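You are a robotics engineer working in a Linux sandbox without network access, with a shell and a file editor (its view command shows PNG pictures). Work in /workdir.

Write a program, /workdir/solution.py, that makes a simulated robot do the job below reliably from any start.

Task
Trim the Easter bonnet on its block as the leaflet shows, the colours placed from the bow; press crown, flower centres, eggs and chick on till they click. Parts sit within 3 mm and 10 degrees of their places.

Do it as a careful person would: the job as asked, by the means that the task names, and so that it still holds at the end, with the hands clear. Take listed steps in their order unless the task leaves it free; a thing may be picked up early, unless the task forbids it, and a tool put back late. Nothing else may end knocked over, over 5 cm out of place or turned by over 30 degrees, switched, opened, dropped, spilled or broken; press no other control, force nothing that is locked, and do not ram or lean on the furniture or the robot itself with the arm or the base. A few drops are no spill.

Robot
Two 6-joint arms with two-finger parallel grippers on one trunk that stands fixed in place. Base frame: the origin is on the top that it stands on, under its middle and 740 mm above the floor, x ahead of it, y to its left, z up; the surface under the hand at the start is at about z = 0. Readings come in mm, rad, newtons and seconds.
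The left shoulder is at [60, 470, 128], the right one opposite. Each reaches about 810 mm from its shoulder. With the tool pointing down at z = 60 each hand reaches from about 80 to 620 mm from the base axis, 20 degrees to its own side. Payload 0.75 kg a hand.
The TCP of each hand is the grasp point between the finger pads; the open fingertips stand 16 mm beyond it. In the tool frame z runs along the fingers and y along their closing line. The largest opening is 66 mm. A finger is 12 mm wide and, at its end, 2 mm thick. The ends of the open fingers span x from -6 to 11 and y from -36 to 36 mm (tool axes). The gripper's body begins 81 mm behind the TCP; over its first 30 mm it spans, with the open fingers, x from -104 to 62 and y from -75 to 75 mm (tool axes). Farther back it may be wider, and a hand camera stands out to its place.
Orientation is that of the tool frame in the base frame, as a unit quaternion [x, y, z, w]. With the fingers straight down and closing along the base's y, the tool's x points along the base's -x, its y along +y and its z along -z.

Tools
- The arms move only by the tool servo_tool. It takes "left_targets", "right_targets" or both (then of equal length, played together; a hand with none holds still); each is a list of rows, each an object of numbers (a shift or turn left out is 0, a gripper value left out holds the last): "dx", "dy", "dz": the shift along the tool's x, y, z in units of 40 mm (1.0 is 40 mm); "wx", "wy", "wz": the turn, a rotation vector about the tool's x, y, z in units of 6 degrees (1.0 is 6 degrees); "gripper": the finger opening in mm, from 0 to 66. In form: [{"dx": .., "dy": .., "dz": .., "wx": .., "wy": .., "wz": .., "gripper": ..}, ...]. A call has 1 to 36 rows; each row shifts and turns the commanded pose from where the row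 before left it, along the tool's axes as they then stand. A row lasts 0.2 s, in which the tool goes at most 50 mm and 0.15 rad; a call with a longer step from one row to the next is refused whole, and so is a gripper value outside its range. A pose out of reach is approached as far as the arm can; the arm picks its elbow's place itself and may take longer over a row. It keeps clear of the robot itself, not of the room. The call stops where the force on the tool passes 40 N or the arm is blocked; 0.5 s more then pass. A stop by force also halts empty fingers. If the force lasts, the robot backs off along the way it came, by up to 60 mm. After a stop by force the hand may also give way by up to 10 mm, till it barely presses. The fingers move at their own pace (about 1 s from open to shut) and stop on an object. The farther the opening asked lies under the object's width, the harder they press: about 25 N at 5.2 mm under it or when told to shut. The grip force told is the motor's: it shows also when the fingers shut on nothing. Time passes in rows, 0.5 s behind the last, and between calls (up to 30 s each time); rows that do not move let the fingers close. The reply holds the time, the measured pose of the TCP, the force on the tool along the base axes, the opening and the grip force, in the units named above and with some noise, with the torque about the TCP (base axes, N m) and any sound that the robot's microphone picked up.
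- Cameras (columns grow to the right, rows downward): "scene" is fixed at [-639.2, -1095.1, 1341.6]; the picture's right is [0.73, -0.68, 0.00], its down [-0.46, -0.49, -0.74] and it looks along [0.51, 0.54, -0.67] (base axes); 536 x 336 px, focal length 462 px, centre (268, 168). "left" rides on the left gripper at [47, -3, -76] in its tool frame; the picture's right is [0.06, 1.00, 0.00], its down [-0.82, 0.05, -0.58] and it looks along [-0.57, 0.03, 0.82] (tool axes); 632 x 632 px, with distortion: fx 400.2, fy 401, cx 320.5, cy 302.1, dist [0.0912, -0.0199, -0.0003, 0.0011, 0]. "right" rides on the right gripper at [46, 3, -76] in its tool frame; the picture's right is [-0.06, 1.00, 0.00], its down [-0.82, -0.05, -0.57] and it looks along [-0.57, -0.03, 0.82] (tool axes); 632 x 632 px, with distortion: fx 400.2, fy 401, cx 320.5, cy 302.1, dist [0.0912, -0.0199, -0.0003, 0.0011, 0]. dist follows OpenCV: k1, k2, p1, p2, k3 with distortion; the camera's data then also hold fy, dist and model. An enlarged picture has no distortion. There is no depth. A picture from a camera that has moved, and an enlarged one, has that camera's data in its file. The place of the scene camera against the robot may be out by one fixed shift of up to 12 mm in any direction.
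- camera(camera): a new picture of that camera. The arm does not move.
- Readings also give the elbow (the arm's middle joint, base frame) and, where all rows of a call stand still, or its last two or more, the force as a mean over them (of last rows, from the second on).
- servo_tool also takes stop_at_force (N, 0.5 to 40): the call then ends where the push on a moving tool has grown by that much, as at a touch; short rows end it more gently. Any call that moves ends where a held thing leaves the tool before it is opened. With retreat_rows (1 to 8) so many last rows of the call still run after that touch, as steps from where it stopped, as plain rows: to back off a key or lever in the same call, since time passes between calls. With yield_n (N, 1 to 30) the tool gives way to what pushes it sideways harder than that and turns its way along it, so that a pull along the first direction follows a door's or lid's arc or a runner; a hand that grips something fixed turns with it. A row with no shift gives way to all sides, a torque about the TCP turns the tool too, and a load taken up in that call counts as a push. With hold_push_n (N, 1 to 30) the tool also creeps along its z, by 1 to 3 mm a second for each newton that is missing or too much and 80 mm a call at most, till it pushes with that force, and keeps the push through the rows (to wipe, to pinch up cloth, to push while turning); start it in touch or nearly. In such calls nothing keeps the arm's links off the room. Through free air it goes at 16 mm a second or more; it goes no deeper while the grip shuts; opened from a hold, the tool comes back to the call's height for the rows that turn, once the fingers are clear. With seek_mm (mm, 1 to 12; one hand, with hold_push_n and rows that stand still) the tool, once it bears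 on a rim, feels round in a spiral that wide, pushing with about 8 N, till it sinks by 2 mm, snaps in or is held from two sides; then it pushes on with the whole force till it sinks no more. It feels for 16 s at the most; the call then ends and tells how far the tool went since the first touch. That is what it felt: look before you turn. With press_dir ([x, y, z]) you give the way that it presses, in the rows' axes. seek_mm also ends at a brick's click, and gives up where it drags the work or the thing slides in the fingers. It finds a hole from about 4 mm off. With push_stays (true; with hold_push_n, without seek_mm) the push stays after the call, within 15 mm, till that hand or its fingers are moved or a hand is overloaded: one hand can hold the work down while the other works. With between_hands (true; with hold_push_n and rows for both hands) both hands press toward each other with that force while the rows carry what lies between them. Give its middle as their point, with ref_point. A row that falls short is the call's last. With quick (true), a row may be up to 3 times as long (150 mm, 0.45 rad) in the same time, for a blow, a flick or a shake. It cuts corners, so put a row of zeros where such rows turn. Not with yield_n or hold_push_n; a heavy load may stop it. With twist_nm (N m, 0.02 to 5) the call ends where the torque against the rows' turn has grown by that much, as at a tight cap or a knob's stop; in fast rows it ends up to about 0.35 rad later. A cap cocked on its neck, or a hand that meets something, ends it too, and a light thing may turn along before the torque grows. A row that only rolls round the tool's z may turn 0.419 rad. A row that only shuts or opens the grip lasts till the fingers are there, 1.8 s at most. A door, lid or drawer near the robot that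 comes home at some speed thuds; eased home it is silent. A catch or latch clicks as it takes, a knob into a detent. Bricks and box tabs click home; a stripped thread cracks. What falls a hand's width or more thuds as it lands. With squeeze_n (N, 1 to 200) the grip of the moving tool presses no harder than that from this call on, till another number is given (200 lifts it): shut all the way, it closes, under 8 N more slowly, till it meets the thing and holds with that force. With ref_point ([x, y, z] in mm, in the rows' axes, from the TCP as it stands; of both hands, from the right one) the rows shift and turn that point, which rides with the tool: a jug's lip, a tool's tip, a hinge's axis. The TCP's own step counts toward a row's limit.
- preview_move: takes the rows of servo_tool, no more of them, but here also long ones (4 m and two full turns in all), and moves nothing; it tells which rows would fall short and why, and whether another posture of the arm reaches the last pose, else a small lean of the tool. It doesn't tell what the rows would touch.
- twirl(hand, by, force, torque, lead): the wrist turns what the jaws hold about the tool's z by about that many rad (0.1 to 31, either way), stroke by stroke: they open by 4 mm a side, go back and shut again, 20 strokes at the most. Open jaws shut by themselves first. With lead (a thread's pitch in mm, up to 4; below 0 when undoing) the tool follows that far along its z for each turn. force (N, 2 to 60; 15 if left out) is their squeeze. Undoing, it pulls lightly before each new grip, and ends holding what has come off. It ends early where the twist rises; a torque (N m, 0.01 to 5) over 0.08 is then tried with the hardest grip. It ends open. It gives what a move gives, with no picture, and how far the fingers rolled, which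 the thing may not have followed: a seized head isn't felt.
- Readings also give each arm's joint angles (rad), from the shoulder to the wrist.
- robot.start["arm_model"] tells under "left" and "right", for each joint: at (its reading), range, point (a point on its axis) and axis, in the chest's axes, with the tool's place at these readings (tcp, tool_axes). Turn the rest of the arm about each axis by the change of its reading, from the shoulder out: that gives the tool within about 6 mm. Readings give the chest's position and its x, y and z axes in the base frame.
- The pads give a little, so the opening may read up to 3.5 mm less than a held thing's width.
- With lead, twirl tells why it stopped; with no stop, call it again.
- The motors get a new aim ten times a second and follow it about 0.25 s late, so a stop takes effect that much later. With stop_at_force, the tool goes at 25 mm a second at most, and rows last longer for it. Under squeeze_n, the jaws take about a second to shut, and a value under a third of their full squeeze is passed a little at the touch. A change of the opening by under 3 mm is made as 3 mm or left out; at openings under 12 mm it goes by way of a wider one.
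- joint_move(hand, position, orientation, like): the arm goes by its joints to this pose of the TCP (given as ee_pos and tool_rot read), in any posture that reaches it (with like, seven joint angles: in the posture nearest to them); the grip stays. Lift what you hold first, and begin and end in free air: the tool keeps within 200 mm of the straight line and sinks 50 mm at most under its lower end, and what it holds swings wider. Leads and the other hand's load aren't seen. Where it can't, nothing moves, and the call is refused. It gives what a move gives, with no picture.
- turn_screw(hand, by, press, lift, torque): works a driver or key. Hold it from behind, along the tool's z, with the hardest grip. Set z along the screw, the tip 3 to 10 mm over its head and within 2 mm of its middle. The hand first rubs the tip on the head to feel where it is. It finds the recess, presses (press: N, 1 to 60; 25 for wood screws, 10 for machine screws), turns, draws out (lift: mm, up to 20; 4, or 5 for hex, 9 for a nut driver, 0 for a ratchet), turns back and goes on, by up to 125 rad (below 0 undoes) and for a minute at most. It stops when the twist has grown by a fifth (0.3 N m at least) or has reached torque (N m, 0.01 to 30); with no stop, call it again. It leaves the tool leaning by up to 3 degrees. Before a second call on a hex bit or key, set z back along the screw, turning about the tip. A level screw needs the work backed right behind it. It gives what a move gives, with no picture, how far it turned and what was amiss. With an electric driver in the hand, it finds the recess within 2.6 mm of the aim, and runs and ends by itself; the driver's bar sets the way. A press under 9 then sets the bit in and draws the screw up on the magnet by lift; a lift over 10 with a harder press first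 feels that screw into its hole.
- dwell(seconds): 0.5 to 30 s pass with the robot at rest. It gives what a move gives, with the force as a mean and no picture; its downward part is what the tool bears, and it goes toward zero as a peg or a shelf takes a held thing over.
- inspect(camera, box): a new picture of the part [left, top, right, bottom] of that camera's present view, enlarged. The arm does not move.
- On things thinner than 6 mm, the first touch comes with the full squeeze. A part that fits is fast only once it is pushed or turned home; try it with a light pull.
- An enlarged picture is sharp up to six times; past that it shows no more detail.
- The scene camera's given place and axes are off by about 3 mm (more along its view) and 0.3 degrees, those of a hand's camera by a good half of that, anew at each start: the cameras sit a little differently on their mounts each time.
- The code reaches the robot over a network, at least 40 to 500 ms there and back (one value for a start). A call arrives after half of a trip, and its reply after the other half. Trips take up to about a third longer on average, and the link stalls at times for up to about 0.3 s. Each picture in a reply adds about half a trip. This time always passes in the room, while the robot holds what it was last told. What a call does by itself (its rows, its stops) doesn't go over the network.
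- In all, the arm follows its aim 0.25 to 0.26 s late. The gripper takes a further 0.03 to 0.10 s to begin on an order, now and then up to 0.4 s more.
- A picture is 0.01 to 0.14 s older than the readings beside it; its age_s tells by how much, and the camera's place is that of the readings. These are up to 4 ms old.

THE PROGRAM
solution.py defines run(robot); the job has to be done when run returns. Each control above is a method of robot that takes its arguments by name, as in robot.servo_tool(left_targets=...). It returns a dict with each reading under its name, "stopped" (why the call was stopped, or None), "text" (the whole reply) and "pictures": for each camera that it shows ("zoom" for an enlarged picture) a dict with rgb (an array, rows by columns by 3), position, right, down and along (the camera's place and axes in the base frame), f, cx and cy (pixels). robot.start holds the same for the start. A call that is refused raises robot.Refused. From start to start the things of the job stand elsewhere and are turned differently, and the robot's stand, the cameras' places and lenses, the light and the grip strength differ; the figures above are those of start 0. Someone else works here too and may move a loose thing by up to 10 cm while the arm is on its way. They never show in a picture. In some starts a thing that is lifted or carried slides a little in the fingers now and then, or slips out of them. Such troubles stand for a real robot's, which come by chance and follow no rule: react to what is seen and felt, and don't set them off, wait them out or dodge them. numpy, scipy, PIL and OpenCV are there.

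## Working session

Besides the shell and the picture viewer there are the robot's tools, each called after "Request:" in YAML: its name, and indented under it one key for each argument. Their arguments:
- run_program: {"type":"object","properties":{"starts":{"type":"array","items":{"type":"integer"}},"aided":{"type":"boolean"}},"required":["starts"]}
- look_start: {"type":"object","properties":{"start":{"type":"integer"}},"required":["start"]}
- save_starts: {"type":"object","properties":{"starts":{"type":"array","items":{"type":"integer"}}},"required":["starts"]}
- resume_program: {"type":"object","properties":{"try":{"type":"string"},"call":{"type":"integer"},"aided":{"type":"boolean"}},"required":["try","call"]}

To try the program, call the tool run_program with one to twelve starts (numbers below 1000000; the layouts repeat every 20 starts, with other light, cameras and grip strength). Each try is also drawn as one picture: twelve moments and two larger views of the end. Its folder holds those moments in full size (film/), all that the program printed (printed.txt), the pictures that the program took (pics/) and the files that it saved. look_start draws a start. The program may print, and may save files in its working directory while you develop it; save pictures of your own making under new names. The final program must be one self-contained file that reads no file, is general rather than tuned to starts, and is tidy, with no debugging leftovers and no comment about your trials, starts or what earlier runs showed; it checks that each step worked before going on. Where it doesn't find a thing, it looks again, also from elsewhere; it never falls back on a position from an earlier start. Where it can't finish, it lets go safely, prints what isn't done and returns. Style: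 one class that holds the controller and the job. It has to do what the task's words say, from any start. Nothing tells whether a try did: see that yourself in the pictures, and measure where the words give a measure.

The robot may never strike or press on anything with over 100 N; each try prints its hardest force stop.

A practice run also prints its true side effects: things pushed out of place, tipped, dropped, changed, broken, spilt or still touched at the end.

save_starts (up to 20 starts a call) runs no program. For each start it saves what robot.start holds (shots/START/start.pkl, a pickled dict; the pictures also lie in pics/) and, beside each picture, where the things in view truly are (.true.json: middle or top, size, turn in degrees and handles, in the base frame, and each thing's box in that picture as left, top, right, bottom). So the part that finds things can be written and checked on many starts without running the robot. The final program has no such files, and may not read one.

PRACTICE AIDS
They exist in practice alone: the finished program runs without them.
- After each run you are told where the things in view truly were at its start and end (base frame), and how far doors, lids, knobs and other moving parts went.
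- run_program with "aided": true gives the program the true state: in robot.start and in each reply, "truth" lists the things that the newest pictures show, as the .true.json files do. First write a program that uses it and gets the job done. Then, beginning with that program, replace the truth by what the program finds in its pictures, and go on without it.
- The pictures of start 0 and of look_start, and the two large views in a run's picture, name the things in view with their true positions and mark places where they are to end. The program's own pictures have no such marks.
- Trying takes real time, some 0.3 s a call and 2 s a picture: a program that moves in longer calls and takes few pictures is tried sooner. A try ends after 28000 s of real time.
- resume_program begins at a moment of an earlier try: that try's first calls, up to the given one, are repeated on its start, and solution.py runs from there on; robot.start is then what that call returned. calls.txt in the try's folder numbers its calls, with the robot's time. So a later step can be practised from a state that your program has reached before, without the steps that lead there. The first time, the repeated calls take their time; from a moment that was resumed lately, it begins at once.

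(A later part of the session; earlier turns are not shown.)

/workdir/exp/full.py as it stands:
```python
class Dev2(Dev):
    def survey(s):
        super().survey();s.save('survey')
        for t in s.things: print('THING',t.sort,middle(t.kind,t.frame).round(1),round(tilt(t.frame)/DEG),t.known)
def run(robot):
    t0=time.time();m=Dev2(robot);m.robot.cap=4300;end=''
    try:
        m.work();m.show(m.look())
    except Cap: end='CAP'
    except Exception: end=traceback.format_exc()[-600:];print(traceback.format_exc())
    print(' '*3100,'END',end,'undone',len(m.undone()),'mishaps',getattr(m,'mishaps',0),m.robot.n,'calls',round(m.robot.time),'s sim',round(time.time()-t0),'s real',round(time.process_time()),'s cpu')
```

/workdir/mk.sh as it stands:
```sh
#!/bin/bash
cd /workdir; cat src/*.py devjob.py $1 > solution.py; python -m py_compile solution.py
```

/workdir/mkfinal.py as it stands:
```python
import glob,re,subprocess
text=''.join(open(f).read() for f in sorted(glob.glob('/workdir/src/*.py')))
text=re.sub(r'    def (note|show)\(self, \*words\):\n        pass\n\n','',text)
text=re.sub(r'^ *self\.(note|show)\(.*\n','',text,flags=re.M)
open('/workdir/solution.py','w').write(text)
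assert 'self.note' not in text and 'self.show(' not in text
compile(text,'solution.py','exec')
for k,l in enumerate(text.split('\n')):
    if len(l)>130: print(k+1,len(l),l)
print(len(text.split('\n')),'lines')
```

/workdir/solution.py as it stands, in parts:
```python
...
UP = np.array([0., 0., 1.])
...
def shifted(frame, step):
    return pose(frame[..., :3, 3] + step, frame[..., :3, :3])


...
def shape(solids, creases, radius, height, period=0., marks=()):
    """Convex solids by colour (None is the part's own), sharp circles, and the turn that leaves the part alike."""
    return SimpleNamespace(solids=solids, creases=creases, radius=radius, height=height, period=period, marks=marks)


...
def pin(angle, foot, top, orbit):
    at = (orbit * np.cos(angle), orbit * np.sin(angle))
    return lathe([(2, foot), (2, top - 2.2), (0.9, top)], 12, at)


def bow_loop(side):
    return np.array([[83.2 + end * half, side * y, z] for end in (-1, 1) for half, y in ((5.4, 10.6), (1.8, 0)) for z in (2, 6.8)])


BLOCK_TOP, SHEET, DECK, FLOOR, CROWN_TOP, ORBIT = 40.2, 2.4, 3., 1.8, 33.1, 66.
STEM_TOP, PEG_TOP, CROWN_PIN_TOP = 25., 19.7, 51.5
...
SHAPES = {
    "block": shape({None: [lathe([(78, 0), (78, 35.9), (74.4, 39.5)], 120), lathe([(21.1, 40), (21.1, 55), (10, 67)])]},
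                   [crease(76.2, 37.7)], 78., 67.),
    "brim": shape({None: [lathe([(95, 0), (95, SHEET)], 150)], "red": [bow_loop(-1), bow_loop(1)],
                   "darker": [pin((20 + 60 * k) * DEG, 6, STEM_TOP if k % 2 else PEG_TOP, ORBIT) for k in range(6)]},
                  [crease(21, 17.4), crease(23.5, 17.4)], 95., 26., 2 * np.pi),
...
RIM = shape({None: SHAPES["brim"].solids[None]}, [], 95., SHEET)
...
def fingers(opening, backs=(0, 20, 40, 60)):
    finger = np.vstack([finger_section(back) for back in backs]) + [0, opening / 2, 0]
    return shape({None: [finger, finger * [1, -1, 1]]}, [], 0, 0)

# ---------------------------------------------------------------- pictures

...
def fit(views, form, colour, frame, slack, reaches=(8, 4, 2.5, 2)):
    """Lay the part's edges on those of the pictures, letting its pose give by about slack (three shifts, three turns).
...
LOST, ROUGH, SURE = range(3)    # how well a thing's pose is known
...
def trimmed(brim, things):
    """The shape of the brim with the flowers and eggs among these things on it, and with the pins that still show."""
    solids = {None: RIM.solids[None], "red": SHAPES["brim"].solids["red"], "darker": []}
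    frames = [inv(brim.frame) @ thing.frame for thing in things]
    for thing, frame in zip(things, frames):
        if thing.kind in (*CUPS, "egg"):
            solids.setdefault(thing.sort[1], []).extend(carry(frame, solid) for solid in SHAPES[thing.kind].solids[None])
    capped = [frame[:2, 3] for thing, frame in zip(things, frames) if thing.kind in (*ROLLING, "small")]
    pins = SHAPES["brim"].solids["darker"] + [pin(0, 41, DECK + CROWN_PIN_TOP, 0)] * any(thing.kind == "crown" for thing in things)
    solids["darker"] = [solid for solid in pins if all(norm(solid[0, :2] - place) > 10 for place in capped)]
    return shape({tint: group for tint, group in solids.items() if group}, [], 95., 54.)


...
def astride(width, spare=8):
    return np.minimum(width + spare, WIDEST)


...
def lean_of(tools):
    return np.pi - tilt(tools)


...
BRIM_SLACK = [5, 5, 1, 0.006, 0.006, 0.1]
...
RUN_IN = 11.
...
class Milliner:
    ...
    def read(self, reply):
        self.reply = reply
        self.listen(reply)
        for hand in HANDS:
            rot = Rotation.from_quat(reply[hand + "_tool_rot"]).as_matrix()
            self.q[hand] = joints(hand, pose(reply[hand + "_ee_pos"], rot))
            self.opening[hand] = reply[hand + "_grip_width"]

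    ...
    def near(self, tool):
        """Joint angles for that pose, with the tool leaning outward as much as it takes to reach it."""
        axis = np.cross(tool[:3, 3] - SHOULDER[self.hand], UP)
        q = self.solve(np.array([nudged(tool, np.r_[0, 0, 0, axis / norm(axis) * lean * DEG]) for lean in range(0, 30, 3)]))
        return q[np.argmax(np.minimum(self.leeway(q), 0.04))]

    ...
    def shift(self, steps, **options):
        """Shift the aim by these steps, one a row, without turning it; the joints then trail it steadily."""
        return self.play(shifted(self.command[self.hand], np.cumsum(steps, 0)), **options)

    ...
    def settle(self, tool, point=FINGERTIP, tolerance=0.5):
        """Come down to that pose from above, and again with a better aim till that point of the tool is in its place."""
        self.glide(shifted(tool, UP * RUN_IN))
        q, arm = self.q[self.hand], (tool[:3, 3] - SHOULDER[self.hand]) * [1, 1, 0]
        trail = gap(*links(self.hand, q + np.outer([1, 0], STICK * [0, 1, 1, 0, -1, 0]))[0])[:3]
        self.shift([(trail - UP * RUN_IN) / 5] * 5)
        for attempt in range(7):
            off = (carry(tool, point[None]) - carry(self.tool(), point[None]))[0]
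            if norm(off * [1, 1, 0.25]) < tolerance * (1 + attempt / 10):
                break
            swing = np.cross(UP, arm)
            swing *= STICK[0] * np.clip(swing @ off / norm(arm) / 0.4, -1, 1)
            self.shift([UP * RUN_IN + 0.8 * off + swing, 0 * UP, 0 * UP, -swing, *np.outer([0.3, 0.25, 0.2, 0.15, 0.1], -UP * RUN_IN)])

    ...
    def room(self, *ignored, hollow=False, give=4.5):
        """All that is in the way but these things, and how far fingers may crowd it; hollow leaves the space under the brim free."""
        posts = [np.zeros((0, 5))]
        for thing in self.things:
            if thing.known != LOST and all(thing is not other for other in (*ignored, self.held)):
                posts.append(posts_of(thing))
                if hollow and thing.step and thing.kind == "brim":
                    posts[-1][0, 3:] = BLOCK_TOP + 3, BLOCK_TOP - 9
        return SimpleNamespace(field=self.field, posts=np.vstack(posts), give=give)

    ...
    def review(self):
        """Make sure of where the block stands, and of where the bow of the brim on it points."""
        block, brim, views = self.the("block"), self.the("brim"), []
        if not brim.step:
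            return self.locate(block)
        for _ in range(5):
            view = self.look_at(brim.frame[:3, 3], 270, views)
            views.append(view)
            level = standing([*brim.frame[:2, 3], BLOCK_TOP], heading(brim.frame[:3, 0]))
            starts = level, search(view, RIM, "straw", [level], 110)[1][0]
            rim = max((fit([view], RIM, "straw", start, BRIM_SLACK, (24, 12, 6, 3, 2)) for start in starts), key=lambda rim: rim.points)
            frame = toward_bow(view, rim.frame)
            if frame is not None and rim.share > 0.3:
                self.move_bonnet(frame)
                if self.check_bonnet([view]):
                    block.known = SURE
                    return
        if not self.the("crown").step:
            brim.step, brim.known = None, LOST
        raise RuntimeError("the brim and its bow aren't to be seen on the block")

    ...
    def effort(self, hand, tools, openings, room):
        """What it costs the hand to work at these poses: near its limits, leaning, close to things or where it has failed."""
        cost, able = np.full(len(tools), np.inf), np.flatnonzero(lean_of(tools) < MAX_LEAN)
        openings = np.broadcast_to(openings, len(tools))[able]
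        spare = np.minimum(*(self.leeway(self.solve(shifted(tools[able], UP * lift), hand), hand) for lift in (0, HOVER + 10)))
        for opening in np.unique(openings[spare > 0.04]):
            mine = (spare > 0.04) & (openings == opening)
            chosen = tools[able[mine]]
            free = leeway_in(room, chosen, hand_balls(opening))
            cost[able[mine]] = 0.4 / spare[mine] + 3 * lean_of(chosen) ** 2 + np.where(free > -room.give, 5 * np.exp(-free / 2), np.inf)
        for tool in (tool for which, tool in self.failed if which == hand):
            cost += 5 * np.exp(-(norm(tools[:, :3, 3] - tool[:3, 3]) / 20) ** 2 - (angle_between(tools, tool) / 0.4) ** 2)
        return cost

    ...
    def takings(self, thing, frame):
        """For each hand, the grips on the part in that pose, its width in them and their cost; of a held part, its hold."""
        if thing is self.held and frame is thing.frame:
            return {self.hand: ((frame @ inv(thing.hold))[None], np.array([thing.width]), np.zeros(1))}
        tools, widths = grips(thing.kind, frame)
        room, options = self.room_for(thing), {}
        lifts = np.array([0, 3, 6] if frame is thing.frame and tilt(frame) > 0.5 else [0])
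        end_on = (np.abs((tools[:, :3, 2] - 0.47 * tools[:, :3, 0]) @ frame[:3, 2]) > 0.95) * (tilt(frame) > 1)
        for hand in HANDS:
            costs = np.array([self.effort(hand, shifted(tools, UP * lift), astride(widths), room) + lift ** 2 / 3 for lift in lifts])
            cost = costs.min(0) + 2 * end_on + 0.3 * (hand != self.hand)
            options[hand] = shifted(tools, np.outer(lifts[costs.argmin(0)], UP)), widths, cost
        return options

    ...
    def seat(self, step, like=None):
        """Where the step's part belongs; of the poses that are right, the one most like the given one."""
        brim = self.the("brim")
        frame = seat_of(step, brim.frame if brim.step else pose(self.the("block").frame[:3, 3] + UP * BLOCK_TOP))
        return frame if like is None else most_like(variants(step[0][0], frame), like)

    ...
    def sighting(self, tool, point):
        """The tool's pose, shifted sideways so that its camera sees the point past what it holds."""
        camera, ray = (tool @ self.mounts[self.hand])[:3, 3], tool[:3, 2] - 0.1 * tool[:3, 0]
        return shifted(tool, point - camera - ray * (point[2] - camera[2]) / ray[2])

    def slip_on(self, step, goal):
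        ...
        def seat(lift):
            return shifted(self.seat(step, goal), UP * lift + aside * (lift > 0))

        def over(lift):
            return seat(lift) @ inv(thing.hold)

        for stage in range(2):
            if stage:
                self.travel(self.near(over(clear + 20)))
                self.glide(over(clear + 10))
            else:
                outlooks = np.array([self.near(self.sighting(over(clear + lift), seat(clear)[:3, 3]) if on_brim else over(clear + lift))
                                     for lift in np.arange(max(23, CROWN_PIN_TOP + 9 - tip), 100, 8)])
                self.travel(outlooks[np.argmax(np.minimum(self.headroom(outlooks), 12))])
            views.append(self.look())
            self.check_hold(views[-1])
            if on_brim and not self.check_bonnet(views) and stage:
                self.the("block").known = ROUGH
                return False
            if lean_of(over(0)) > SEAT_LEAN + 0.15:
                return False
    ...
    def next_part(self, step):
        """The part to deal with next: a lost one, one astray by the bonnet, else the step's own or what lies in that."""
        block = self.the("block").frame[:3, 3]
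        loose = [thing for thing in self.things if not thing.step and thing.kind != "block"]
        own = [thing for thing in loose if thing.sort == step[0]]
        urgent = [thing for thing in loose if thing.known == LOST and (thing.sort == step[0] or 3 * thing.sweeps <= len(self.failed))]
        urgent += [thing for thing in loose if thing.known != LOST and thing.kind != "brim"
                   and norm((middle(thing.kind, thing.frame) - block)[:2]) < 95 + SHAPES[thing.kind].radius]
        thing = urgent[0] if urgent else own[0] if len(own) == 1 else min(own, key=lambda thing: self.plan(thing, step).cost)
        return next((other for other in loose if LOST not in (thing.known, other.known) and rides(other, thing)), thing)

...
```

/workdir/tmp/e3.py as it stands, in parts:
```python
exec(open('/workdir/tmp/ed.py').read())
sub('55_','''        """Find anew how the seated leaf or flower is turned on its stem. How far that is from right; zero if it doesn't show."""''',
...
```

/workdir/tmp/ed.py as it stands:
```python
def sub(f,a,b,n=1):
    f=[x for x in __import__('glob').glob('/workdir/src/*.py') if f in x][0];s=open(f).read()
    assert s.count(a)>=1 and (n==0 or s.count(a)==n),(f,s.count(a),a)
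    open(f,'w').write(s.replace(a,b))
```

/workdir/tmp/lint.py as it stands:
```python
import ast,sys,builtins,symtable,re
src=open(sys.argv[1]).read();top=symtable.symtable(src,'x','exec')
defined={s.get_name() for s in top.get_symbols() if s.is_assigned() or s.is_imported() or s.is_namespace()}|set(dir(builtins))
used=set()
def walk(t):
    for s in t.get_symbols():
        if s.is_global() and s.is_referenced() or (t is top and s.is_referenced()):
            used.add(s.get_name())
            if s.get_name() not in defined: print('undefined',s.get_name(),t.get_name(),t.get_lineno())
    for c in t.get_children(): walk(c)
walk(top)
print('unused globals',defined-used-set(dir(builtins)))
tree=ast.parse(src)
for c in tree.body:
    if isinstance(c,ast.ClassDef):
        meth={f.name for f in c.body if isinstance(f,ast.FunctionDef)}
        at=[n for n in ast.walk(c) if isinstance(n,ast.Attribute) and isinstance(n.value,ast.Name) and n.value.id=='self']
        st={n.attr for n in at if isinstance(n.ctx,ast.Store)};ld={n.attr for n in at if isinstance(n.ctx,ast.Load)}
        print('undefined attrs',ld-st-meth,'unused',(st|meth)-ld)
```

```bash
cd /workdir; python - <<'E'
exec(open('tmp/ed.py').read())
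sub('20_','''    return np.array([[83.2 + end * half, side * y, z] for end in (-1, 1) for half, y in ((5.4, 10.6), (1.8, 0)) for z in (2, 6.8)])''',
'''    return np.array([[83.2 + end * half, side * y, z]
                     for end in (-1, 1) for half, y in ((5.4, 10.6), (1.8, 0)) for z in (2, 6.8)])''')
sub('20_','''    return shape({None: [finger, finger * [1, -1, 1]]}, [], 0, 0)
''','''    return shape({None: [finger, finger * [1, -1, 1]]}, [], 0, 0)

''')
sub('35_','''    pins = SHAPES["brim"].solids["darker"] + [pin(0, 41, DECK + CROWN_PIN_TOP, 0)] * any(thing.kind == "crown" for thing in things)
''','''    crowned = any(thing.kind == "crown" for thing in things)
    pins = SHAPES["brim"].solids["darker"] + [pin(0, 41, DECK + CROWN_PIN_TOP, 0)] * crowned
''')
sub('50_','''            self.shift([UP * RUN_IN + 0.8 * off + swing, 0 * UP, 0 * UP, -swing, *np.outer([0.3, 0.25, 0.2, 0.15, 0.1], -UP * RUN_IN)])''',
'''            descent = np.outer([0.3, 0.25, 0.2, 0.15, 0.1], -UP * RUN_IN)
            self.shift([UP * RUN_IN + 0.8 * off + swing, 0 * UP, 0 * UP, -swing, *descent])''')
sub('50_','''"""All that is in the way but these things, and how far fingers may crowd it; hollow leaves the space under the brim free."""''',
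'''"""All that is in the way but these things, and how far fingers may crowd it; if hollow, it's free under the brim."""''')
sub('55_','''            rim = max((fit([view], RIM, "straw", start, BRIM_SLACK, (24, 12, 6, 3, 2)) for start in starts), key=lambda rim: rim.points)''',
'''            rims = [fit([view], RIM, "straw", start, BRIM_SLACK, (24, 12, 6, 3, 2)) for start in starts]
            rim = max(rims, key=lambda rim: rim.points)''')
sub('60_','''            cost[able[mine]] = 0.4 / spare[mine] + 3 * lean_of(chosen) ** 2 + np.where(free > -room.give, 5 * np.exp(-free / 2), np.inf)''',
'''            crowding = np.where(free > -room.give, 5 * np.exp(-free / 2), np.inf)
            cost[able[mine]] = 0.4 / spare[mine] + 3 * lean_of(chosen) ** 2 + crowding''')
sub('60_','''            costs = np.array([self.effort(hand, shifted(tools, UP * lift), astride(widths), room) + lift ** 2 / 3 for lift in lifts])''',
'''            costs = np.array([self.effort(hand, shifted(tools, UP * lift), astride(widths), room) + lift ** 2 / 3
                              for lift in lifts])''')
sub('65_','''                outlooks = np.array([self.near(self.sighting(over(clear + lift), seat(clear)[:3, 3]) if on_brim else over(clear + lift))
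                                     for lift in np.arange(max(23, CROWN_PIN_TOP + 9 - tip), 100, 8)])''',
'''                tools = [over(clear + lift) for lift in np.arange(max(23, CROWN_PIN_TOP + 9 - tip), 100, 8)]
                outlooks = np.array([self.near(self.sighting(tool, seat(clear)[:3, 3]) if on_brim else tool) for tool in tools])''')
sub('65_','''        urgent = [thing for thing in loose if thing.known == LOST and (thing.sort == step[0] or 3 * thing.sweeps <= len(self.failed))]''',
'''        urgent = [thing for thing in loose if thing.known == LOST
                  and (thing.sort == step[0] or 3 * thing.sweeps <= len(self.failed))]''')
E
python mkfinal.py; python tmp/lint.py solution.py; ./mk.sh exp/full.py
```

```text
2115 lines
unused globals {'run'}
undefined attrs set() unused {'__init__', 'work'}
```

Request:
run_program:
  starts: [20,26,27,28,30,32,33,35,41,44,49,51]
  aided: true

```text
start 20: the program ran to its end; ended at 4302 s after 1414 calls; force stops 0; side effects: sew long was pushed out of place; picture: runs/072_start20/film.png
truly, at the start (base frame, mm): wooden hat block middle [253.0, -27.0, 34.0], turned -89.0 degrees; bonnet brim middle [215.0, 233.0, 13.0], turned -125.0 degrees; lilac hatband middle [407.0, 189.0, 7.0], turned 14.0 degrees; yarn nest middle [430.0, 322.0, 7.0], turned -105.0 degrees; felt leaf ring middle [224.0, -180.0, 6.0], turned 130.0 degrees; large pink flower middle [371.0, -324.0, 9.0], turned 22.0 degrees; small purple flower middle [451.0, -403.0, 9.0], turned 106.0 degrees; felt leaf ring middle [225.0, -437.0, 6.0], turned -174.0 degrees; large lilac flower middle [290.0, -322.0, 9.0], turned -64.0 degrees; small white flower middle [-4.0, -188.0, 9.0], turned 127.0 degrees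; felt leaf ring middle [204.0, -331.0, 6.0], turned -59.0 degrees; large purple flower middle [373.0, -243.0, 9.0], turned 76.0 degrees; small pink flower middle [1.0, -298.0, 9.0], turned 127.0 degrees; bonnet crown middle [428.0, 85.0, 26.0], turned -80.0 degrees; felt chick middle [378.0, 415.0, 12.0], turned -18.0 degrees; flower centre middle [122.0, -133.0, 8.0], turned 3.0 degrees
truly, at the end (base frame, mm): wooden hat block middle [252.0, -26.0, 34.0], turned -89.0 degrees; bonnet brim middle [236.0, 57.0, 50.0], turned 177.0 degrees; lilac hatband middle [237.0, 56.0, 46.0], turned -101.0 degrees; yarn nest middle [430.0, 322.0, 7.0], turned -105.0 degrees; felt leaf ring middle [173.0, 70.0, 31.0], turned 2.0 degrees; large pink flower middle [172.0, 72.0, 36.0], turned 139.0 degrees; small purple flower middle [172.0, 73.0, 39.0], turned 157.0 degrees; felt leaf ring middle [284.0, 100.0, 33.0], turned 24.0 degrees; large lilac flower middle [399.0, 86.0, 9.0], turned -77.0 degrees; small white flower middle [460.0, 44.0, 9.0], turned -67.0 degrees; felt leaf ring middle [252.0, -3.0, 72.0], turned -14.0 degrees; large purple flower middle [284.0, 102.0, 38.0], turned 50.0 degrees; small pink flower middle [1.0, -298.0, 9.0], turned 127.0 degrees; bonnet crown middle [234.0, 63.0, 64.0], turned -140.0 degrees; felt chick middle [378.0, 415.0, 12.0], turned -18.0 degrees; flower centre middle [122.0, -133.0, 8.0], turned 3.0 degrees
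                                                                                                                                                                                                                                                                                                                                                                                                                                                                                                                                                                                                                                                                                                                                                                                                                                                                                                                                                                                                                                                                                                                                                                                                                                                                                                                                                                                                                                                                                                                                                                                                                                                                                                                                                                                                                                                                                                                                                                                                                                                                                                                                                                                                                                                                                                                                                                                                                                                                                                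                           END CAP undone 14 mishaps 16 1414 calls 4302 s sim 3353 s real 365 s cpu

start 26: the program ran to its end; ended at 2792 s after 1316 calls; force stops 0; side effects: none; picture: runs/072_start26/film.png
truly, at the start (base frame, mm): wooden hat block middle [349.0, 139.0, 34.0], turned -91.0 degrees; bonnet brim middle [287.0, 353.0, 13.0], turned -82.0 degrees; lilac hatband middle [465.0, 303.0, 7.0], turned -100.0 degrees; yarn nest middle [463.0, 429.0, 7.0], turned -148.0 degrees; felt leaf ring middle [107.0, -204.0, 6.0], turned 101.0 degrees; large pink flower middle [275.0, -89.0, 9.0], turned -86.0 degrees; small purple flower middle [352.0, -124.0, 9.0], turned -12.0 degrees; felt leaf ring middle [184.0, -49.0, 6.0], turned 91.0 degrees; large lilac flower middle [197.0, -145.0, 9.0], turned -41.0 degrees; small white flower middle [425.0, 17.0, 9.0], turned -60.0 degrees; felt leaf ring middle [214.0, 72.0, 6.0], turned -89.0 degrees; large purple flower middle [340.0, -8.0, 9.0], turned -47.0 degrees; small pink flower middle [423.0, -81.0, 9.0], turned 56.0 degrees; bonnet crown middle [487.0, 210.0, 26.0], turned -91.0 degrees; felt chick middle [358.0, 551.0, 12.0], turned -15.0 degrees; flower centre middle [482.0, -3.0, 18.0], turned 111.0 degrees
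truly, at the end (base frame, mm): wooden hat block middle [349.0, 139.0, 34.0], turned -91.0 degrees; bonnet brim middle [348.0, 140.0, 53.0], turned -92.0 degrees; lilac hatband middle [348.0, 141.0, 50.0], turned -102.0 degrees; yarn nest middle [348.0, 141.0, 86.0], turned -150.0 degrees; felt leaf ring middle [299.0, 185.0, 49.0], turned 27.0 degrees; large pink flower middle [334.0, 76.0, 55.0], turned -120.0 degrees; felt leaf ring middle [411.0, 161.0, 49.0], turned 88.0 degrees; large lilac flower middle [411.0, 160.0, 55.0], turned 59.0 degrees; small white flower middle [411.0, 161.0, 58.0], turned -31.0 degrees; felt leaf ring middle [335.0, 76.0, 49.0], turned -92.0 degrees; large purple flower middle [299.0, 185.0, 55.0], turned -3.0 degrees; bonnet crown middle [348.0, 140.0, 69.0], turned -95.0 degrees; felt chick middle [348.0, 140.0, 103.0], turned -94.0 degrees; flower centre middle [300.0, 184.0, 65.0], turned 90.0 degrees; blue felt egg middle [286.0, 120.0, 60.0], turned 119.0 degrees; flower centre middle [334.0, 75.0, 65.0], turned -81.0 degrees
                                                                                                                                                                                                                                                                                                                                                                                                                                                                                                                                                                                                                                                                                                                                                                                                                                                                                                                                                                                                                                                                                                                                                                                                                                                                                                                                                                 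                                                                                                                                                                                                                                                                                                                                                                                                                                                                                                                                                                                                                                                                                                                                                                                                                                                                                                                                                                                                                                                                                                                                                               END  undone 0 mishaps 0 1316 calls 2792 s sim 2773 s real 313 s cpu

start 27: the program ran to its end; ended at 2888 s after 1195 calls; force stops 0; side effects: none; picture: runs/072_start27/film.png
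truly, at the start (base frame, mm): wooden hat block middle [314.0, 230.0, 34.0], turned -83.0 degrees; bonnet brim middle [323.0, 438.0, 13.0], turned -90.0 degrees; lilac hatband middle [470.0, 384.0, 7.0], turned -81.0 degrees; yarn nest middle [480.0, 549.0, 7.0], turned 39.0 degrees; felt leaf ring middle [114.0, 221.0, 6.0], turned 14.0 degrees; large pink flower middle [264.0, 3.0, 9.0], turned 0.0 degrees; small purple flower middle [483.0, -136.0, 9.0], turned 30.0 degrees; felt leaf ring middle [391.0, -82.0, 6.0], turned 10.0 degrees; large lilac flower middle [260.0, -109.0, 9.0], turned -164.0 degrees; small white flower middle [173.0, 325.0, 9.0], turned -93.0 degrees; felt leaf ring middle [169.0, -37.0, 6.0], turned -67.0 degrees; large purple flower middle [341.0, 54.0, 9.0], turned -53.0 degrees; small pink flower middle [137.0, 62.0, 9.0], turned -26.0 degrees; bonnet crown middle [473.0, 292.0, 26.0], turned -62.0 degrees; felt chick middle [245.0, 610.0, 12.0], turned 42.0 degrees; flower centre middle [481.0, 394.0, 11.0], turned -160.0 degrees
truly, at the end (base frame, mm): wooden hat block middle [315.0, 229.0, 34.0], turned -83.0 degrees; bonnet brim middle [315.0, 229.0, 53.0], turned -92.0 degrees; lilac hatband middle [315.0, 229.0, 50.0], turned -85.0 degrees; yarn nest middle [315.0, 228.0, 86.0], turned 54.0 degrees; felt leaf ring middle [302.0, 164.0, 49.0], turned 29.0 degrees; large pink flower middle [302.0, 164.0, 55.0], turned -1.0 degrees; small purple flower middle [302.0, 164.0, 58.0], turned 29.0 degrees; felt leaf ring middle [266.0, 272.0, 49.0], turned 88.0 degrees; large lilac flower middle [378.0, 249.0, 55.0], turned 118.0 degrees; small white flower middle [378.0, 249.0, 58.0], turned -32.0 degrees; felt leaf ring middle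 [378.0, 249.0, 49.0], turned -32.0 degrees; large purple flower middle [266.0, 272.0, 55.0], turned -62.0 degrees; small pink flower middle [266.0, 272.0, 58.0], turned -32.0 degrees; bonnet crown middle [315.0, 229.0, 69.0], turned -59.0 degrees; felt chick middle [315.0, 229.0, 103.0], turned -96.0 degrees; flower centre middle [265.0, 272.0, 65.0], turned 59.0 degrees
                                                                                                                                                                                                                                                                                                                                                                                                                                                                                                                                                                                                                                                                                                                                                                                                                                                                                                                                                                                                                                                                                                                                                                                                                                                                                                                                                                                                                                                                                                                                                                                                                                                                                                                                                                                                                                                                                                                                                                                                                                                                                                         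                                                                                                                                                                                                                                                                                                                                                                                                                       END  undone 0 mishaps 0 1195 calls 2887 s sim 2776 s real 321 s cpu

start 28: the program ran to its end; ended at 3594 s after 1594 calls; force stops 0; side effects: none; picture: runs/072_start28/film.png
truly, at the start (base frame, mm): wooden hat block middle [312.0, 245.0, 34.0], turned -91.0 degrees; bonnet brim middle [330.0, 454.0, 13.0], turned -93.0 degrees; yarn nest middle [250.0, 622.0, 7.0], turned 163.0 degrees; felt leaf ring middle [242.0, 95.0, 6.0], turned -102.0 degrees; large pink flower middle [378.0, -7.0, 9.0], turned -124.0 degrees; small purple flower middle [397.0, -88.0, 9.0], turned 156.0 degrees; felt leaf ring middle [250.0, -21.0, 6.0], turned -93.0 degrees; large lilac flower middle [304.0, -163.0, 9.0], turned -173.0 degrees; small white flower middle [119.0, 51.0, 9.0], turned -133.0 degrees; felt leaf ring middle [109.0, -83.0, 6.0], turned 54.0 degrees; large purple flower middle [329.0, 109.0, 9.0], turned 92.0 degrees; small pink flower middle [576.0, -123.0, 9.0], turned 71.0 degrees; felt chick middle [501.0, 630.0, 12.0], turned -90.0 degrees; flower centre middle [522.0, 154.0, 8.0], turned -47.0 degrees; blue felt egg middle [258.0, -36.0, 16.0], turned 116.0 degrees; orange felt egg middle [425.0, 66.0, 12.0], turned 88.0 degrees
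truly, at the end (base frame, mm): bonnet brim middle [311.0, 244.0, 53.0], turned -100.0 degrees; lilac hatband middle [311.0, 244.0, 50.0], turned 174.0 degrees; yarn nest middle [310.0, 245.0, 86.0], turned 158.0 degrees; felt leaf ring middle [288.0, 182.0, 49.0], turned -100.0 degrees; large pink flower middle [289.0, 182.0, 55.0], turned -13.0 degrees; felt leaf ring middle [376.0, 257.0, 49.0], turned -99.0 degrees; large lilac flower middle [377.0, 256.0, 55.0], turned 176.0 degrees; small white flower middle [375.0, 256.0, 58.0], turned 20.0 degrees; felt leaf ring middle [268.0, 294.0, 49.0], turned 142.0 degrees; large purple flower middle [268.0, 295.0, 55.0], turned 111.0 degrees; small pink flower middle [268.0, 295.0, 58.0], turned 141.0 degrees; bonnet crown middle [311.0, 244.0, 69.0], turned 60.0 degrees; felt chick middle [311.0, 244.0, 103.0], turned -104.0 degrees; blue felt egg middle [246.0, 233.0, 60.0], turned -157.0 degrees; orange felt egg middle [354.0, 194.0, 60.0], turned 100.0 degrees; flower centre middle [376.0, 256.0, 65.0], turned 104.0 degrees
                                                                                                                                                                                                                                                                                                                                                                                                                                                                                                                                                                                                                                                                                                                                                                                                                                                                                                                                                                                                                                                                                                                                                                                                                                                                                                                                                       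                                                                                                                                                                                                                                                                                                                                                                                                                                                                                                                                                                                                                                                                                                                                                                                                                                                                                                                                                                                                                                                                                                                                                                         END  undone 0 mishaps 6 1594 calls 3594 s sim 3429 s real 545 s cpu

start 30: the program ran to its end; ended at 2956 s after 1334 calls; force stops 0; side effects: none; picture: runs/072_start30/film.png
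truly, at the start (base frame, mm): wooden hat block middle [302.0, 232.0, 34.0], turned -85.0 degrees; bonnet brim middle [242.0, 445.0, 13.0], turned -88.0 degrees; lilac hatband middle [439.0, 558.0, 7.0], turned 172.0 degrees; yarn nest middle [347.0, 622.0, 7.0], turned -145.0 degrees; felt leaf ring middle [251.0, 82.0, 6.0], turned -81.0 degrees; large pink flower middle [568.0, -129.0, 9.0], turned 168.0 degrees; small purple flower middle [249.0, -193.0, 9.0], turned -143.0 degrees; felt leaf ring middle [412.0, 16.0, 6.0], turned 43.0 degrees; large lilac flower middle [142.0, 51.0, 9.0], turned -5.0 degrees; small white flower middle [425.0, 193.0, 9.0], turned -23.0 degrees; felt leaf ring middle [319.0, -79.0, 6.0], turned -92.0 degrees; large purple flower middle [412.0, -81.0, 9.0], turned -77.0 degrees; small pink flower middle [400.0, -168.0, 9.0], turned 36.0 degrees; bonnet crown middle [488.0, 287.0, 26.0], turned 119.0 degrees; felt chick middle [441.0, 643.0, 12.0], turned -159.0 degrees; flower centre middle [499.0, 198.0, 23.0], turned -91.0 degrees
truly, at the end (base frame, mm): bonnet brim middle [304.0, 231.0, 53.0], turned -126.0 degrees; lilac hatband middle [304.0, 231.0, 50.0], turned 167.0 degrees; yarn nest middle [305.0, 231.0, 86.0], turned -146.0 degrees; felt leaf ring middle [257.0, 185.0, 49.0], turned -66.0 degrees; large pink flower middle [257.0, 186.0, 55.0], turned -95.0 degrees; small purple flower middle [256.0, 185.0, 58.0], turned 116.0 degrees; felt leaf ring middle [368.0, 213.0, 49.0], turned 113.0 degrees; large lilac flower middle [368.0, 213.0, 55.0], turned -37.0 degrees; small white flower middle [368.0, 213.0, 58.0], turned -7.0 degrees; felt leaf ring middle [288.0, 296.0, 49.0], turned -127.0 degrees; large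 purple flower middle [289.0, 296.0, 55.0], turned -161.0 degrees; small pink flower middle [288.0, 295.0, 58.0], turned 172.0 degrees; bonnet crown middle [304.0, 231.0, 69.0], turned 112.0 degrees; felt chick middle [304.0, 231.0, 103.0], turned -126.0 degrees; blue felt egg middle [241.0, 250.0, 60.0], turned -64.0 degrees; flower centre middle [367.0, 213.0, 65.0], turned -125.0 degrees
                                                                                                                                                                                                                                                                                                                                                                                                                                                                                                                                                                                                                                                                                                                                                                                                                                                                                                                                                                                                                                                                                                                                                                                                                                                                                                                                                                                                                                                                                                                                                                                                                                                                                                                                                                                                                                                                                                                                                                                                                                                                                      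                                                                                                                                                                                                                                                                                                                                                                                                                                          END  undone 0 mishaps 2 1334 calls 2956 s sim 2715 s real 297 s cpu

start 32: the program ran to its end; ended at 3036 s after 1367 calls; force stops 0; side effects: none; picture: runs/072_start32/film.png
truly, at the start (base frame, mm): wooden hat block middle [294.0, 90.0, 34.0], turned -90.0 degrees; bonnet brim middle [257.0, 284.0, 13.0], turned -92.0 degrees; lilac hatband middle [434.0, 192.0, 7.0], turned 64.0 degrees; yarn nest middle [420.0, 369.0, 7.0], turned -42.0 degrees; felt leaf ring middle [134.0, -44.0, 6.0], turned -111.0 degrees; large pink flower middle [272.0, -43.0, 9.0], turned -93.0 degrees; small purple flower middle [418.0, -343.0, 9.0], turned 4.0 degrees; felt leaf ring middle [203.0, -138.0, 6.0], turned -73.0 degrees; large lilac flower middle [40.0, -263.0, 9.0], turned -89.0 degrees; small white flower middle [-16.0, -102.0, 9.0], turned -118.0 degrees; felt leaf ring middle [215.0, -276.0, 6.0], turned -56.0 degrees; large purple flower middle [151.0, 95.0, 9.0], turned 63.0 degrees; small pink flower middle [435.0, -245.0, 9.0], turned -159.0 degrees; bonnet crown middle [263.0, 449.0, 26.0], turned -109.0 degrees; felt chick middle [362.0, 463.0, 12.0], turned -146.0 degrees; flower centre middle [487.0, 54.0, 8.0], turned 4.0 degrees
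truly, at the end (base frame, mm): bonnet brim middle [294.0, 89.0, 53.0], turned -92.0 degrees; lilac hatband middle [294.0, 90.0, 50.0], turned 44.0 degrees; yarn nest middle [295.0, 89.0, 86.0], turned -43.0 degrees; felt leaf ring middle [357.0, 110.0, 49.0], turned -92.0 degrees; large pink flower middle [280.0, 25.0, 55.0], turned -62.0 degrees; small purple flower middle [280.0, 25.0, 58.0], turned 148.0 degrees; felt leaf ring middle [280.0, 24.0, 49.0], turned -93.0 degrees; large lilac flower middle [356.0, 109.0, 55.0], turned -122.0 degrees; small white flower middle [357.0, 109.0, 58.0], turned -152.0 degrees; felt leaf ring middle [245.0, 133.0, 49.0], turned -152.0 degrees; large purple flower middle [245.0, 133.0, 55.0], turned 58.0 degrees; small pink flower middle [245.0, 134.0, 58.0], turned 148.0 degrees; bonnet crown middle [294.0, 89.0, 69.0], turned -108.0 degrees; felt chick middle [294.0, 89.0, 103.0], turned -93.0 degrees; flower centre middle [245.0, 133.0, 65.0], turned -66.0 degrees; blue felt egg middle [231.0, 69.0, 60.0], turned -17.0 degrees
                                                                                                                                                                                                                                                                                                                                                                                                                                                                                                                                                                                                                                                                                                                                                                                                                                                                                                                                                                                                                                                                                                                                                                                                                                                                                                                                                            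                                                                                                                                                                                                                                                                                                                                                                                                                                                                                                                                                                                                                                                                                                                                                                                                                                                                                                                                                                                                                                                                                                                                                                    END  undone 0 mishaps 0 1367 calls 3036 s sim 2862 s real 346 s cpu

start 33: the program ran to its end; ended at 3232 s after 1398 calls; force stops 0; side effects: none; picture: runs/072_start33/film.png
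truly, at the start (base frame, mm): wooden hat block middle [301.0, 47.0, 34.0], turned -85.0 degrees; bonnet brim middle [241.0, 282.0, 13.0], turned -115.0 degrees; lilac hatband middle [488.0, 205.0, 7.0], turned -81.0 degrees; yarn nest middle [419.0, 308.0, 7.0], turned -63.0 degrees; felt leaf ring middle [343.0, -140.0, 6.0], turned -82.0 degrees; large pink flower middle [118.0, -146.0, 9.0], turned 91.0 degrees; small purple flower middle [424.0, -250.0, 9.0], turned -141.0 degrees; felt leaf ring middle [245.0, -209.0, 6.0], turned -68.0 degrees; large lilac flower middle [349.0, -281.0, 9.0], turned -67.0 degrees; small white flower middle [130.0, -44.0, 9.0], turned -16.0 degrees; felt leaf ring middle [141.0, -304.0, 6.0], turned -47.0 degrees; large purple flower middle [132.0, 42.0, 9.0], turned 38.0 degrees; small pink flower middle [423.0, -179.0, 9.0], turned -34.0 degrees; bonnet crown middle [430.0, 111.0, 26.0], turned -91.0 degrees; felt chick middle [447.0, 389.0, 12.0], turned 75.0 degrees; flower centre middle [504.0, 52.0, 8.0], turned 119.0 degrees
truly, at the end (base frame, mm): wooden hat block middle [301.0, 47.0, 34.0], turned -85.0 degrees; bonnet brim middle [301.0, 48.0, 53.0], turned -121.0 degrees; lilac hatband middle [301.0, 47.0, 50.0], turned -87.0 degrees; yarn nest middle [302.0, 48.0, 86.0], turned -69.0 degrees; felt leaf ring middle [259.0, -3.0, 49.0], turned -121.0 degrees; large pink flower middle [258.0, -3.0, 55.0], turned 88.0 degrees; small purple flower middle [258.0, -3.0, 58.0], turned -124.0 degrees; felt leaf ring middle [366.0, 36.0, 49.0], turned 0.0 degrees; large lilac flower middle [367.0, 36.0, 55.0], turned 153.0 degrees; small white flower middle [366.0, 36.0, 58.0], turned 3.0 degrees; felt leaf ring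 middle [279.0, 109.0, 49.0], turned 179.0 degrees; large purple flower middle [279.0, 109.0, 55.0], turned -30.0 degrees; small pink flower middle [279.0, 110.0, 58.0], turned 0.0 degrees; bonnet crown middle [301.0, 48.0, 69.0], turned -93.0 degrees; felt chick middle [301.0, 48.0, 103.0], turned -121.0 degrees; flower centre middle [366.0, 35.0, 65.0], turned 180.0 degrees
                                                                                                                                                                                                                                                                                                                                                                                                                                                                                                                                                                                                                                                                                                                                                                                                                                                                                                                                                                                                                                                                                                                                                                                                                                                                                                                                                                                                                                                                                                                                                                                                                                                                                                                                                                                                                                                                                                                                                                                                                                                                                                     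                                                                                                                                                                                                                                                                                                                                                                                                                           END  undone 0 mishaps 0 1398 calls 3232 s sim 2985 s real 365 s cpu

start 35: the program ran to its end; ended at 3645 s after 1382 calls; force stops 0; side effects: none; picture: runs/072_start35/film.png
truly, at the start (base frame, mm): wooden hat block middle [354.0, 43.0, 34.0], turned -93.0 degrees; bonnet brim middle [233.0, 258.0, 13.0], turned 179.0 degrees; lilac hatband middle [486.0, 251.0, 7.0], turned -79.0 degrees; yarn nest middle [357.0, 412.0, 7.0], turned -81.0 degrees; felt leaf ring middle [194.0, -32.0, 6.0], turned -117.0 degrees; large pink flower middle [343.0, -235.0, 9.0], turned -94.0 degrees; small purple flower middle [353.0, -80.0, 9.0], turned -126.0 degrees; felt leaf ring middle [245.0, -201.0, 6.0], turned -88.0 degrees; large lilac flower middle [374.0, -350.0, 9.0], turned 98.0 degrees; small white flower middle [121.0, -29.0, 9.0], turned -165.0 degrees; felt leaf ring middle [92.0, -198.0, 6.0], turned -179.0 degrees; large purple flower middle [422.0, -193.0, 9.0], turned 125.0 degrees; small pink flower middle [466.0, -374.0, 9.0], turned -147.0 degrees; bonnet crown middle [491.0, 93.0, 26.0], turned 16.0 degrees; felt chick middle [391.0, 297.0, 12.0], turned 167.0 degrees; flower centre middle [416.0, -119.0, 8.0], turned 32.0 degrees
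truly, at the end (base frame, mm): wooden hat block middle [354.0, 43.0, 34.0], turned -93.0 degrees; bonnet brim middle [353.0, 44.0, 53.0], turned -173.0 degrees; lilac hatband middle [354.0, 44.0, 50.0], turned -75.0 degrees; yarn nest middle [353.0, 44.0, 86.0], turned -117.0 degrees; felt leaf ring middle [287.0, 47.0, 49.0], turned -172.0 degrees; large pink flower middle [287.0, 47.0, 55.0], turned -22.0 degrees; small purple flower middle [288.0, 46.0, 58.0], turned -114.0 degrees; felt leaf ring middle [384.0, -15.0, 49.0], turned -53.0 degrees; large lilac flower middle [384.0, -15.0, 55.0], turned -143.0 degrees; small white flower middle [384.0, -15.0, 58.0], turned -113.0 degrees; large purple flower middle [389.0, 100.0, 55.0], turned 38.0 degrees; bonnet crown middle [353.0, 44.0, 69.0], turned 23.0 degrees; felt chick middle [353.0, 44.0, 103.0], turned -167.0 degrees; flower centre middle [287.0, 47.0, 65.0], turned 88.0 degrees; blue felt egg middle [323.0, 102.0, 60.0], turned -71.0 degrees; orange felt egg middle [318.0, -12.0, 60.0], turned -68.0 degrees
                                                                                                                                                                                                                                                                                                                                                                                                                                                                                                                                                                                                                                                                                                                                                                                                                                                                                                                                                                                                                                                                                                                                                                                                                                                                                                                                                           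                                                                                                                                                                                                                                                                                                                                                                                                                                                                                                                                                                                                                                                                                                                                                                                                                                                                                                                                                                                                                                                                                                                                                                     END  undone 0 mishaps 2 1382 calls 3644 s sim 3064 s real 340 s cpu

start 41: the program ran to its end; ended at 2684 s after 1254 calls; force stops 0; side effects: none; picture: runs/072_start41/film.png
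truly, at the start (base frame, mm): wooden hat block middle [333.0, 22.0, 34.0], turned -109.0 degrees; bonnet brim middle [273.0, 273.0, 13.0], turned 158.0 degrees; lilac hatband middle [484.0, 201.0, 7.0], turned 101.0 degrees; yarn nest middle [496.0, 314.0, 7.0], turned 171.0 degrees; felt leaf ring middle [232.0, -133.0, 6.0], turned -94.0 degrees; large pink flower middle [404.0, -320.0, 9.0], turned -6.0 degrees; small purple flower middle [444.0, -392.0, 9.0], turned 35.0 degrees; felt leaf ring middle [215.0, -341.0, 6.0], turned -99.0 degrees; large lilac flower middle [292.0, -342.0, 9.0], turned 165.0 degrees; small white flower middle [154.0, -62.0, 9.0], turned -121.0 degrees; felt leaf ring middle [141.0, -223.0, 6.0], turned 149.0 degrees; large purple flower middle [307.0, -158.0, 9.0], turned -5.0 degrees; small pink flower middle [283.0, -244.0, 9.0], turned -179.0 degrees; bonnet crown middle [480.0, 63.0, 26.0], turned -98.0 degrees; felt chick middle [480.0, 393.0, 12.0], turned 7.0 degrees; flower centre middle [419.0, 244.0, 8.0], turned -168.0 degrees
truly, at the end (base frame, mm): bonnet brim middle [333.0, 23.0, 53.0], turned 165.0 degrees; lilac hatband middle [333.0, 24.0, 50.0], turned -154.0 degrees; yarn nest middle [333.0, 24.0, 86.0], turned 173.0 degrees; felt leaf ring middle [273.0, 51.0, 49.0], turned -15.0 degrees; large pink flower middle [273.0, 51.0, 55.0], turned 15.0 degrees; small purple flower middle [273.0, 52.0, 58.0], turned -14.0 degrees; felt leaf ring middle [387.0, 61.0, 49.0], turned -134.0 degrees; large lilac flower middle [338.0, -43.0, 55.0], turned -163.0 degrees; small white flower middle [339.0, -43.0, 58.0], turned -133.0 degrees; felt leaf ring middle [338.0, -43.0, 49.0], turned 165.0 degrees; large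 purple flower middle [387.0, 61.0, 55.0], turned 76.0 degrees; small pink flower middle [387.0, 62.0, 58.0], turned 106.0 degrees; bonnet crown middle [333.0, 23.0, 69.0], turned -108.0 degrees; felt chick middle [333.0, 23.0, 103.0], turned 162.0 degrees; blue felt egg middle [328.0, 89.0, 60.0], turned -57.0 degrees; flower centre middle [339.0, -43.0, 65.0], turned 136.0 degrees
                                                                                                                                                                                                                                                                                                                                                                                                                                                                                                                                                                                                                                                                                                                                                                                                                                                                                                                                                                                                                                                                                                                                                                                                                                                                                                                                                                                                                                                                                                                                                                                                                                                                                                                                                                                                                                                                                                                                                                                                                                                                                              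                                                                                                                                                                                                                                                                                                                                                                                                                                  END  undone 0 mishaps 0 1254 calls 2683 s sim 2684 s real 328 s cpu

start 44: the program ran to its end; ended at 4105 s after 1576 calls; force stops 0; side effects: none; picture: runs/072_start44/film.png
truly, at the start (base frame, mm): wooden hat block middle [332.0, 36.0, 34.0], turned -90.0 degrees; bonnet brim middle [200.0, 257.0, 13.0], turned -99.0 degrees; lilac hatband middle [484.0, 205.0, 7.0], turned 79.0 degrees; yarn nest middle [377.0, 357.0, 7.0], turned 118.0 degrees; felt leaf ring middle [331.0, -113.0, 6.0], turned -102.0 degrees; large pink flower middle [63.0, -131.0, 9.0], turned -43.0 degrees; small purple flower middle [285.0, -260.0, 9.0], turned -68.0 degrees; felt leaf ring middle [212.0, -219.0, 6.0], turned -93.0 degrees; large lilac flower middle [190.0, -38.0, 9.0], turned -82.0 degrees; small white flower middle [398.0, -329.0, 9.0], turned 76.0 degrees; felt leaf ring middle [124.0, -332.0, 6.0], turned 143.0 degrees; large purple flower middle [354.0, -215.0, 9.0], turned 102.0 degrees; small pink flower middle [410.0, -137.0, 9.0], turned -87.0 degrees; bonnet crown middle [469.0, 93.0, 26.0], turned -100.0 degrees; felt chick middle [375.0, 176.0, 12.0], turned -3.0 degrees; flower centre middle [524.0, -98.0, 8.0], turned 6.0 degrees
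truly, at the end (base frame, mm): bonnet brim middle [333.0, 36.0, 53.0], turned -100.0 degrees; lilac hatband middle [333.0, 36.0, 50.0], turned 36.0 degrees; yarn nest middle [334.0, 36.0, 86.0], turned 106.0 degrees; felt leaf ring middle [399.0, 47.0, 49.0], turned 22.0 degrees; large pink flower middle [310.0, -26.0, 55.0], turned -10.0 degrees; small purple flower middle [311.0, -26.0, 58.0], turned -100.0 degrees; felt leaf ring middle [311.0, -27.0, 49.0], turned 140.0 degrees; large lilac flower middle [399.0, 47.0, 55.0], turned -69.0 degrees; small white flower middle [399.0, 47.0, 58.0], turned -39.0 degrees; felt leaf ring middle [291.0, 86.0, 49.0], turned 20.0 degrees; large purple flower middle [291.0, 87.0, 55.0], turned -130.0 degrees; small pink flower middle [291.0, 86.0, 58.0], turned -100.0 degrees; bonnet crown middle [333.0, 36.0, 69.0], turned -96.0 degrees; felt chick middle [333.0, 36.0, 103.0], turned -100.0 degrees; flower centre middle [291.0, 86.0, 65.0], turned -117.0 degrees; blue felt egg middle [268.0, 24.0, 60.0], turned -54.0 degrees
                                                                                                                                                                                                                                                                                                                                                                                                                                                                                                                                                                                                                                                                                                                                                                                                                                                                                                                                                                                                                                                                                                                                                                                                                                                                                                                                                               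                                                                                                                                                                                                                                                                                                                                                                                                                                                                                                                                                                                                                                                                                                                                                                                                                                                                                                                                                                                                                                                                                                                                                                 END  undone 0 mishaps 2 1576 calls 4104 s sim 3601 s real 384 s cpu

start 49: the program ran to its end; ended at 228 s after 85 calls; force stops 0; side effects: none; picture: runs/072_start49/film.png
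truly, at the start (base frame, mm): wooden hat block middle [319.0, 23.0, 34.0], turned -96.0 degrees; bonnet brim middle [151.0, 236.0, 13.0], turned 172.0 degrees; lilac hatband middle [321.0, 207.0, 7.0], turned 48.0 degrees; yarn nest middle [426.0, 386.0, 7.0], turned 77.0 degrees; felt leaf ring middle [144.0, 66.0, 6.0], turned -104.0 degrees; large pink flower middle [44.0, -112.0, 9.0], turned -96.0 degrees; small purple flower middle [206.0, -276.0, 9.0], turned 21.0 degrees; felt leaf ring middle [102.0, -30.0, 6.0], turned 88.0 degrees; large lilac flower middle [390.0, -233.0, 9.0], turned -32.0 degrees; small white flower middle [278.0, -256.0, 9.0], turned -132.0 degrees; felt leaf ring middle [234.0, -361.0, 6.0], turned 33.0 degrees; large purple flower middle [358.0, -125.0, 9.0], turned 80.0 degrees; small pink flower middle [336.0, -362.0, 9.0], turned -37.0 degrees; bonnet crown middle [487.0, 83.0, 26.0], turned -83.0 degrees; felt chick middle [376.0, 470.0, 12.0], turned 122.0 degrees; flower centre middle [499.0, 292.0, 8.0], turned -49.0 degrees
truly, at the end (base frame, mm): wooden hat block middle [319.0, 23.0, 34.0], turned -96.0 degrees; bonnet brim middle [151.0, 236.0, 13.0], turned 172.0 degrees; lilac hatband middle [321.0, 207.0, 7.0], turned 48.0 degrees; yarn nest middle [426.0, 386.0, 7.0], turned 77.0 degrees; felt leaf ring middle [144.0, 66.0, 6.0], turned -104.0 degrees; large pink flower middle [44.0, -112.0, 9.0], turned -96.0 degrees; small purple flower middle [206.0, -276.0, 9.0], turned 21.0 degrees; felt leaf ring middle [102.0, -30.0, 6.0], turned 88.0 degrees; large lilac flower middle [390.0, -233.0, 9.0], turned -32.0 degrees; small white flower middle [278.0, -256.0, 9.0], turned -132.0 degrees; felt leaf ring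 middle [234.0, -361.0, 6.0], turned 33.0 degrees; large purple flower middle [358.0, -125.0, 9.0], turned 80.0 degrees; small pink flower middle [336.0, -362.0, 9.0], turned -37.0 degrees; bonnet crown middle [487.0, 83.0, 26.0], turned -83.0 degrees; felt chick middle [376.0, 470.0, 12.0], turned 122.0 degrees; flower centre middle [499.0, 292.0, 8.0], turned -49.0 degrees
                                                                                                                                                                                                                                                                                                                                                                                                                                                                                                                                                                                                                                                                                                                                                                                                                                                                                                                                                                                                                                                                                                                                                                                                                                                                                                                                                                                                                                                                                                                                                                                                                                                                                                                                                                                                                                                                                                                                                                                                                                                                                                      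                                                                                                                                                                                                                                                                                                                                                                                                                               END  undone 23 mishaps 3 85 calls 226 s sim 147 s real 5 s cpu

start 51: the program ran to its end; ended at 3610 s after 1465 calls; force stops 0; side effects: none; picture: runs/072_start51/film.png
truly, at the start (base frame, mm): wooden hat block middle [326.0, 161.0, 34.0], turned -78.0 degrees; bonnet brim middle [278.0, 387.0, 13.0], turned 106.0 degrees; lilac hatband middle [468.0, 339.0, 7.0], turned -83.0 degrees; yarn nest middle [454.0, 430.0, 7.0], turned -106.0 degrees; felt leaf ring middle [251.0, -5.0, 6.0], turned -95.0 degrees; large pink flower middle [325.0, -214.0, 9.0], turned 152.0 degrees; small purple flower middle [543.0, -270.0, 9.0], turned -13.0 degrees; felt leaf ring middle [256.0, -106.0, 6.0], turned -102.0 degrees; large lilac flower middle [460.0, -253.0, 9.0], turned 108.0 degrees; small white flower middle [169.0, 143.0, 9.0], turned -172.0 degrees; felt leaf ring middle [123.0, -227.0, 6.0], turned 52.0 degrees; large purple flower middle [340.0, -20.0, 9.0], turned -58.0 degrees; small pink flower middle [95.0, 103.0, 9.0], turned 111.0 degrees; bonnet crown middle [471.0, 208.0, 26.0], turned -108.0 degrees; felt chick middle [474.0, 499.0, 12.0], turned -84.0 degrees; flower centre middle [491.0, 137.0, 8.0], turned 29.0 degrees
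truly, at the end (base frame, mm): bonnet brim middle [326.0, 162.0, 53.0], turned 104.0 degrees; lilac hatband middle [326.0, 162.0, 50.0], turned -84.0 degrees; yarn nest middle [327.0, 162.0, 86.0], turned -107.0 degrees; felt leaf ring middle [322.0, 228.0, 49.0], turned -75.0 degrees; large pink flower middle [322.0, 228.0, 55.0], turned 134.0 degrees; small purple flower middle [322.0, 228.0, 58.0], turned -16.0 degrees; felt leaf ring middle [386.0, 133.0, 49.0], turned -16.0 degrees; large lilac flower middle [272.0, 125.0, 55.0], turned -168.0 degrees; small white flower middle [272.0, 125.0, 58.0], turned 164.0 degrees; felt leaf ring middle [272.0, 125.0, 49.0], turned -16.0 degrees; large purple flower middle [386.0, 133.0, 55.0], turned 133.0 degrees; small pink flower middle [386.0, 133.0, 58.0], turned 104.0 degrees; bonnet crown middle [326.0, 162.0, 69.0], turned -111.0 degrees; felt chick middle [326.0, 162.0, 103.0], turned 99.0 degrees; flower centre middle [386.0, 133.0, 65.0], turned 78.0 degrees; blue felt egg middle [381.0, 199.0, 60.0], turned -77.0 degrees
                                                                                                                                                                                                                                                                                                                                                                                                                                                                                                                                                                                                                                                                                                                                                                                                                                                                                                                                                                                                                                                                                                                                                                                                                                                                                                                                                    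                                                                                                                                                                                                                                                                                                                                                                                                                                                                                                                                                                                                                                                                                                                                                                                                                                                                                                                                                                                                                                                                                                                                                                            END  undone 0 mishaps 3 1465 calls 3609 s sim 3047 s real 333 s cpu
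```

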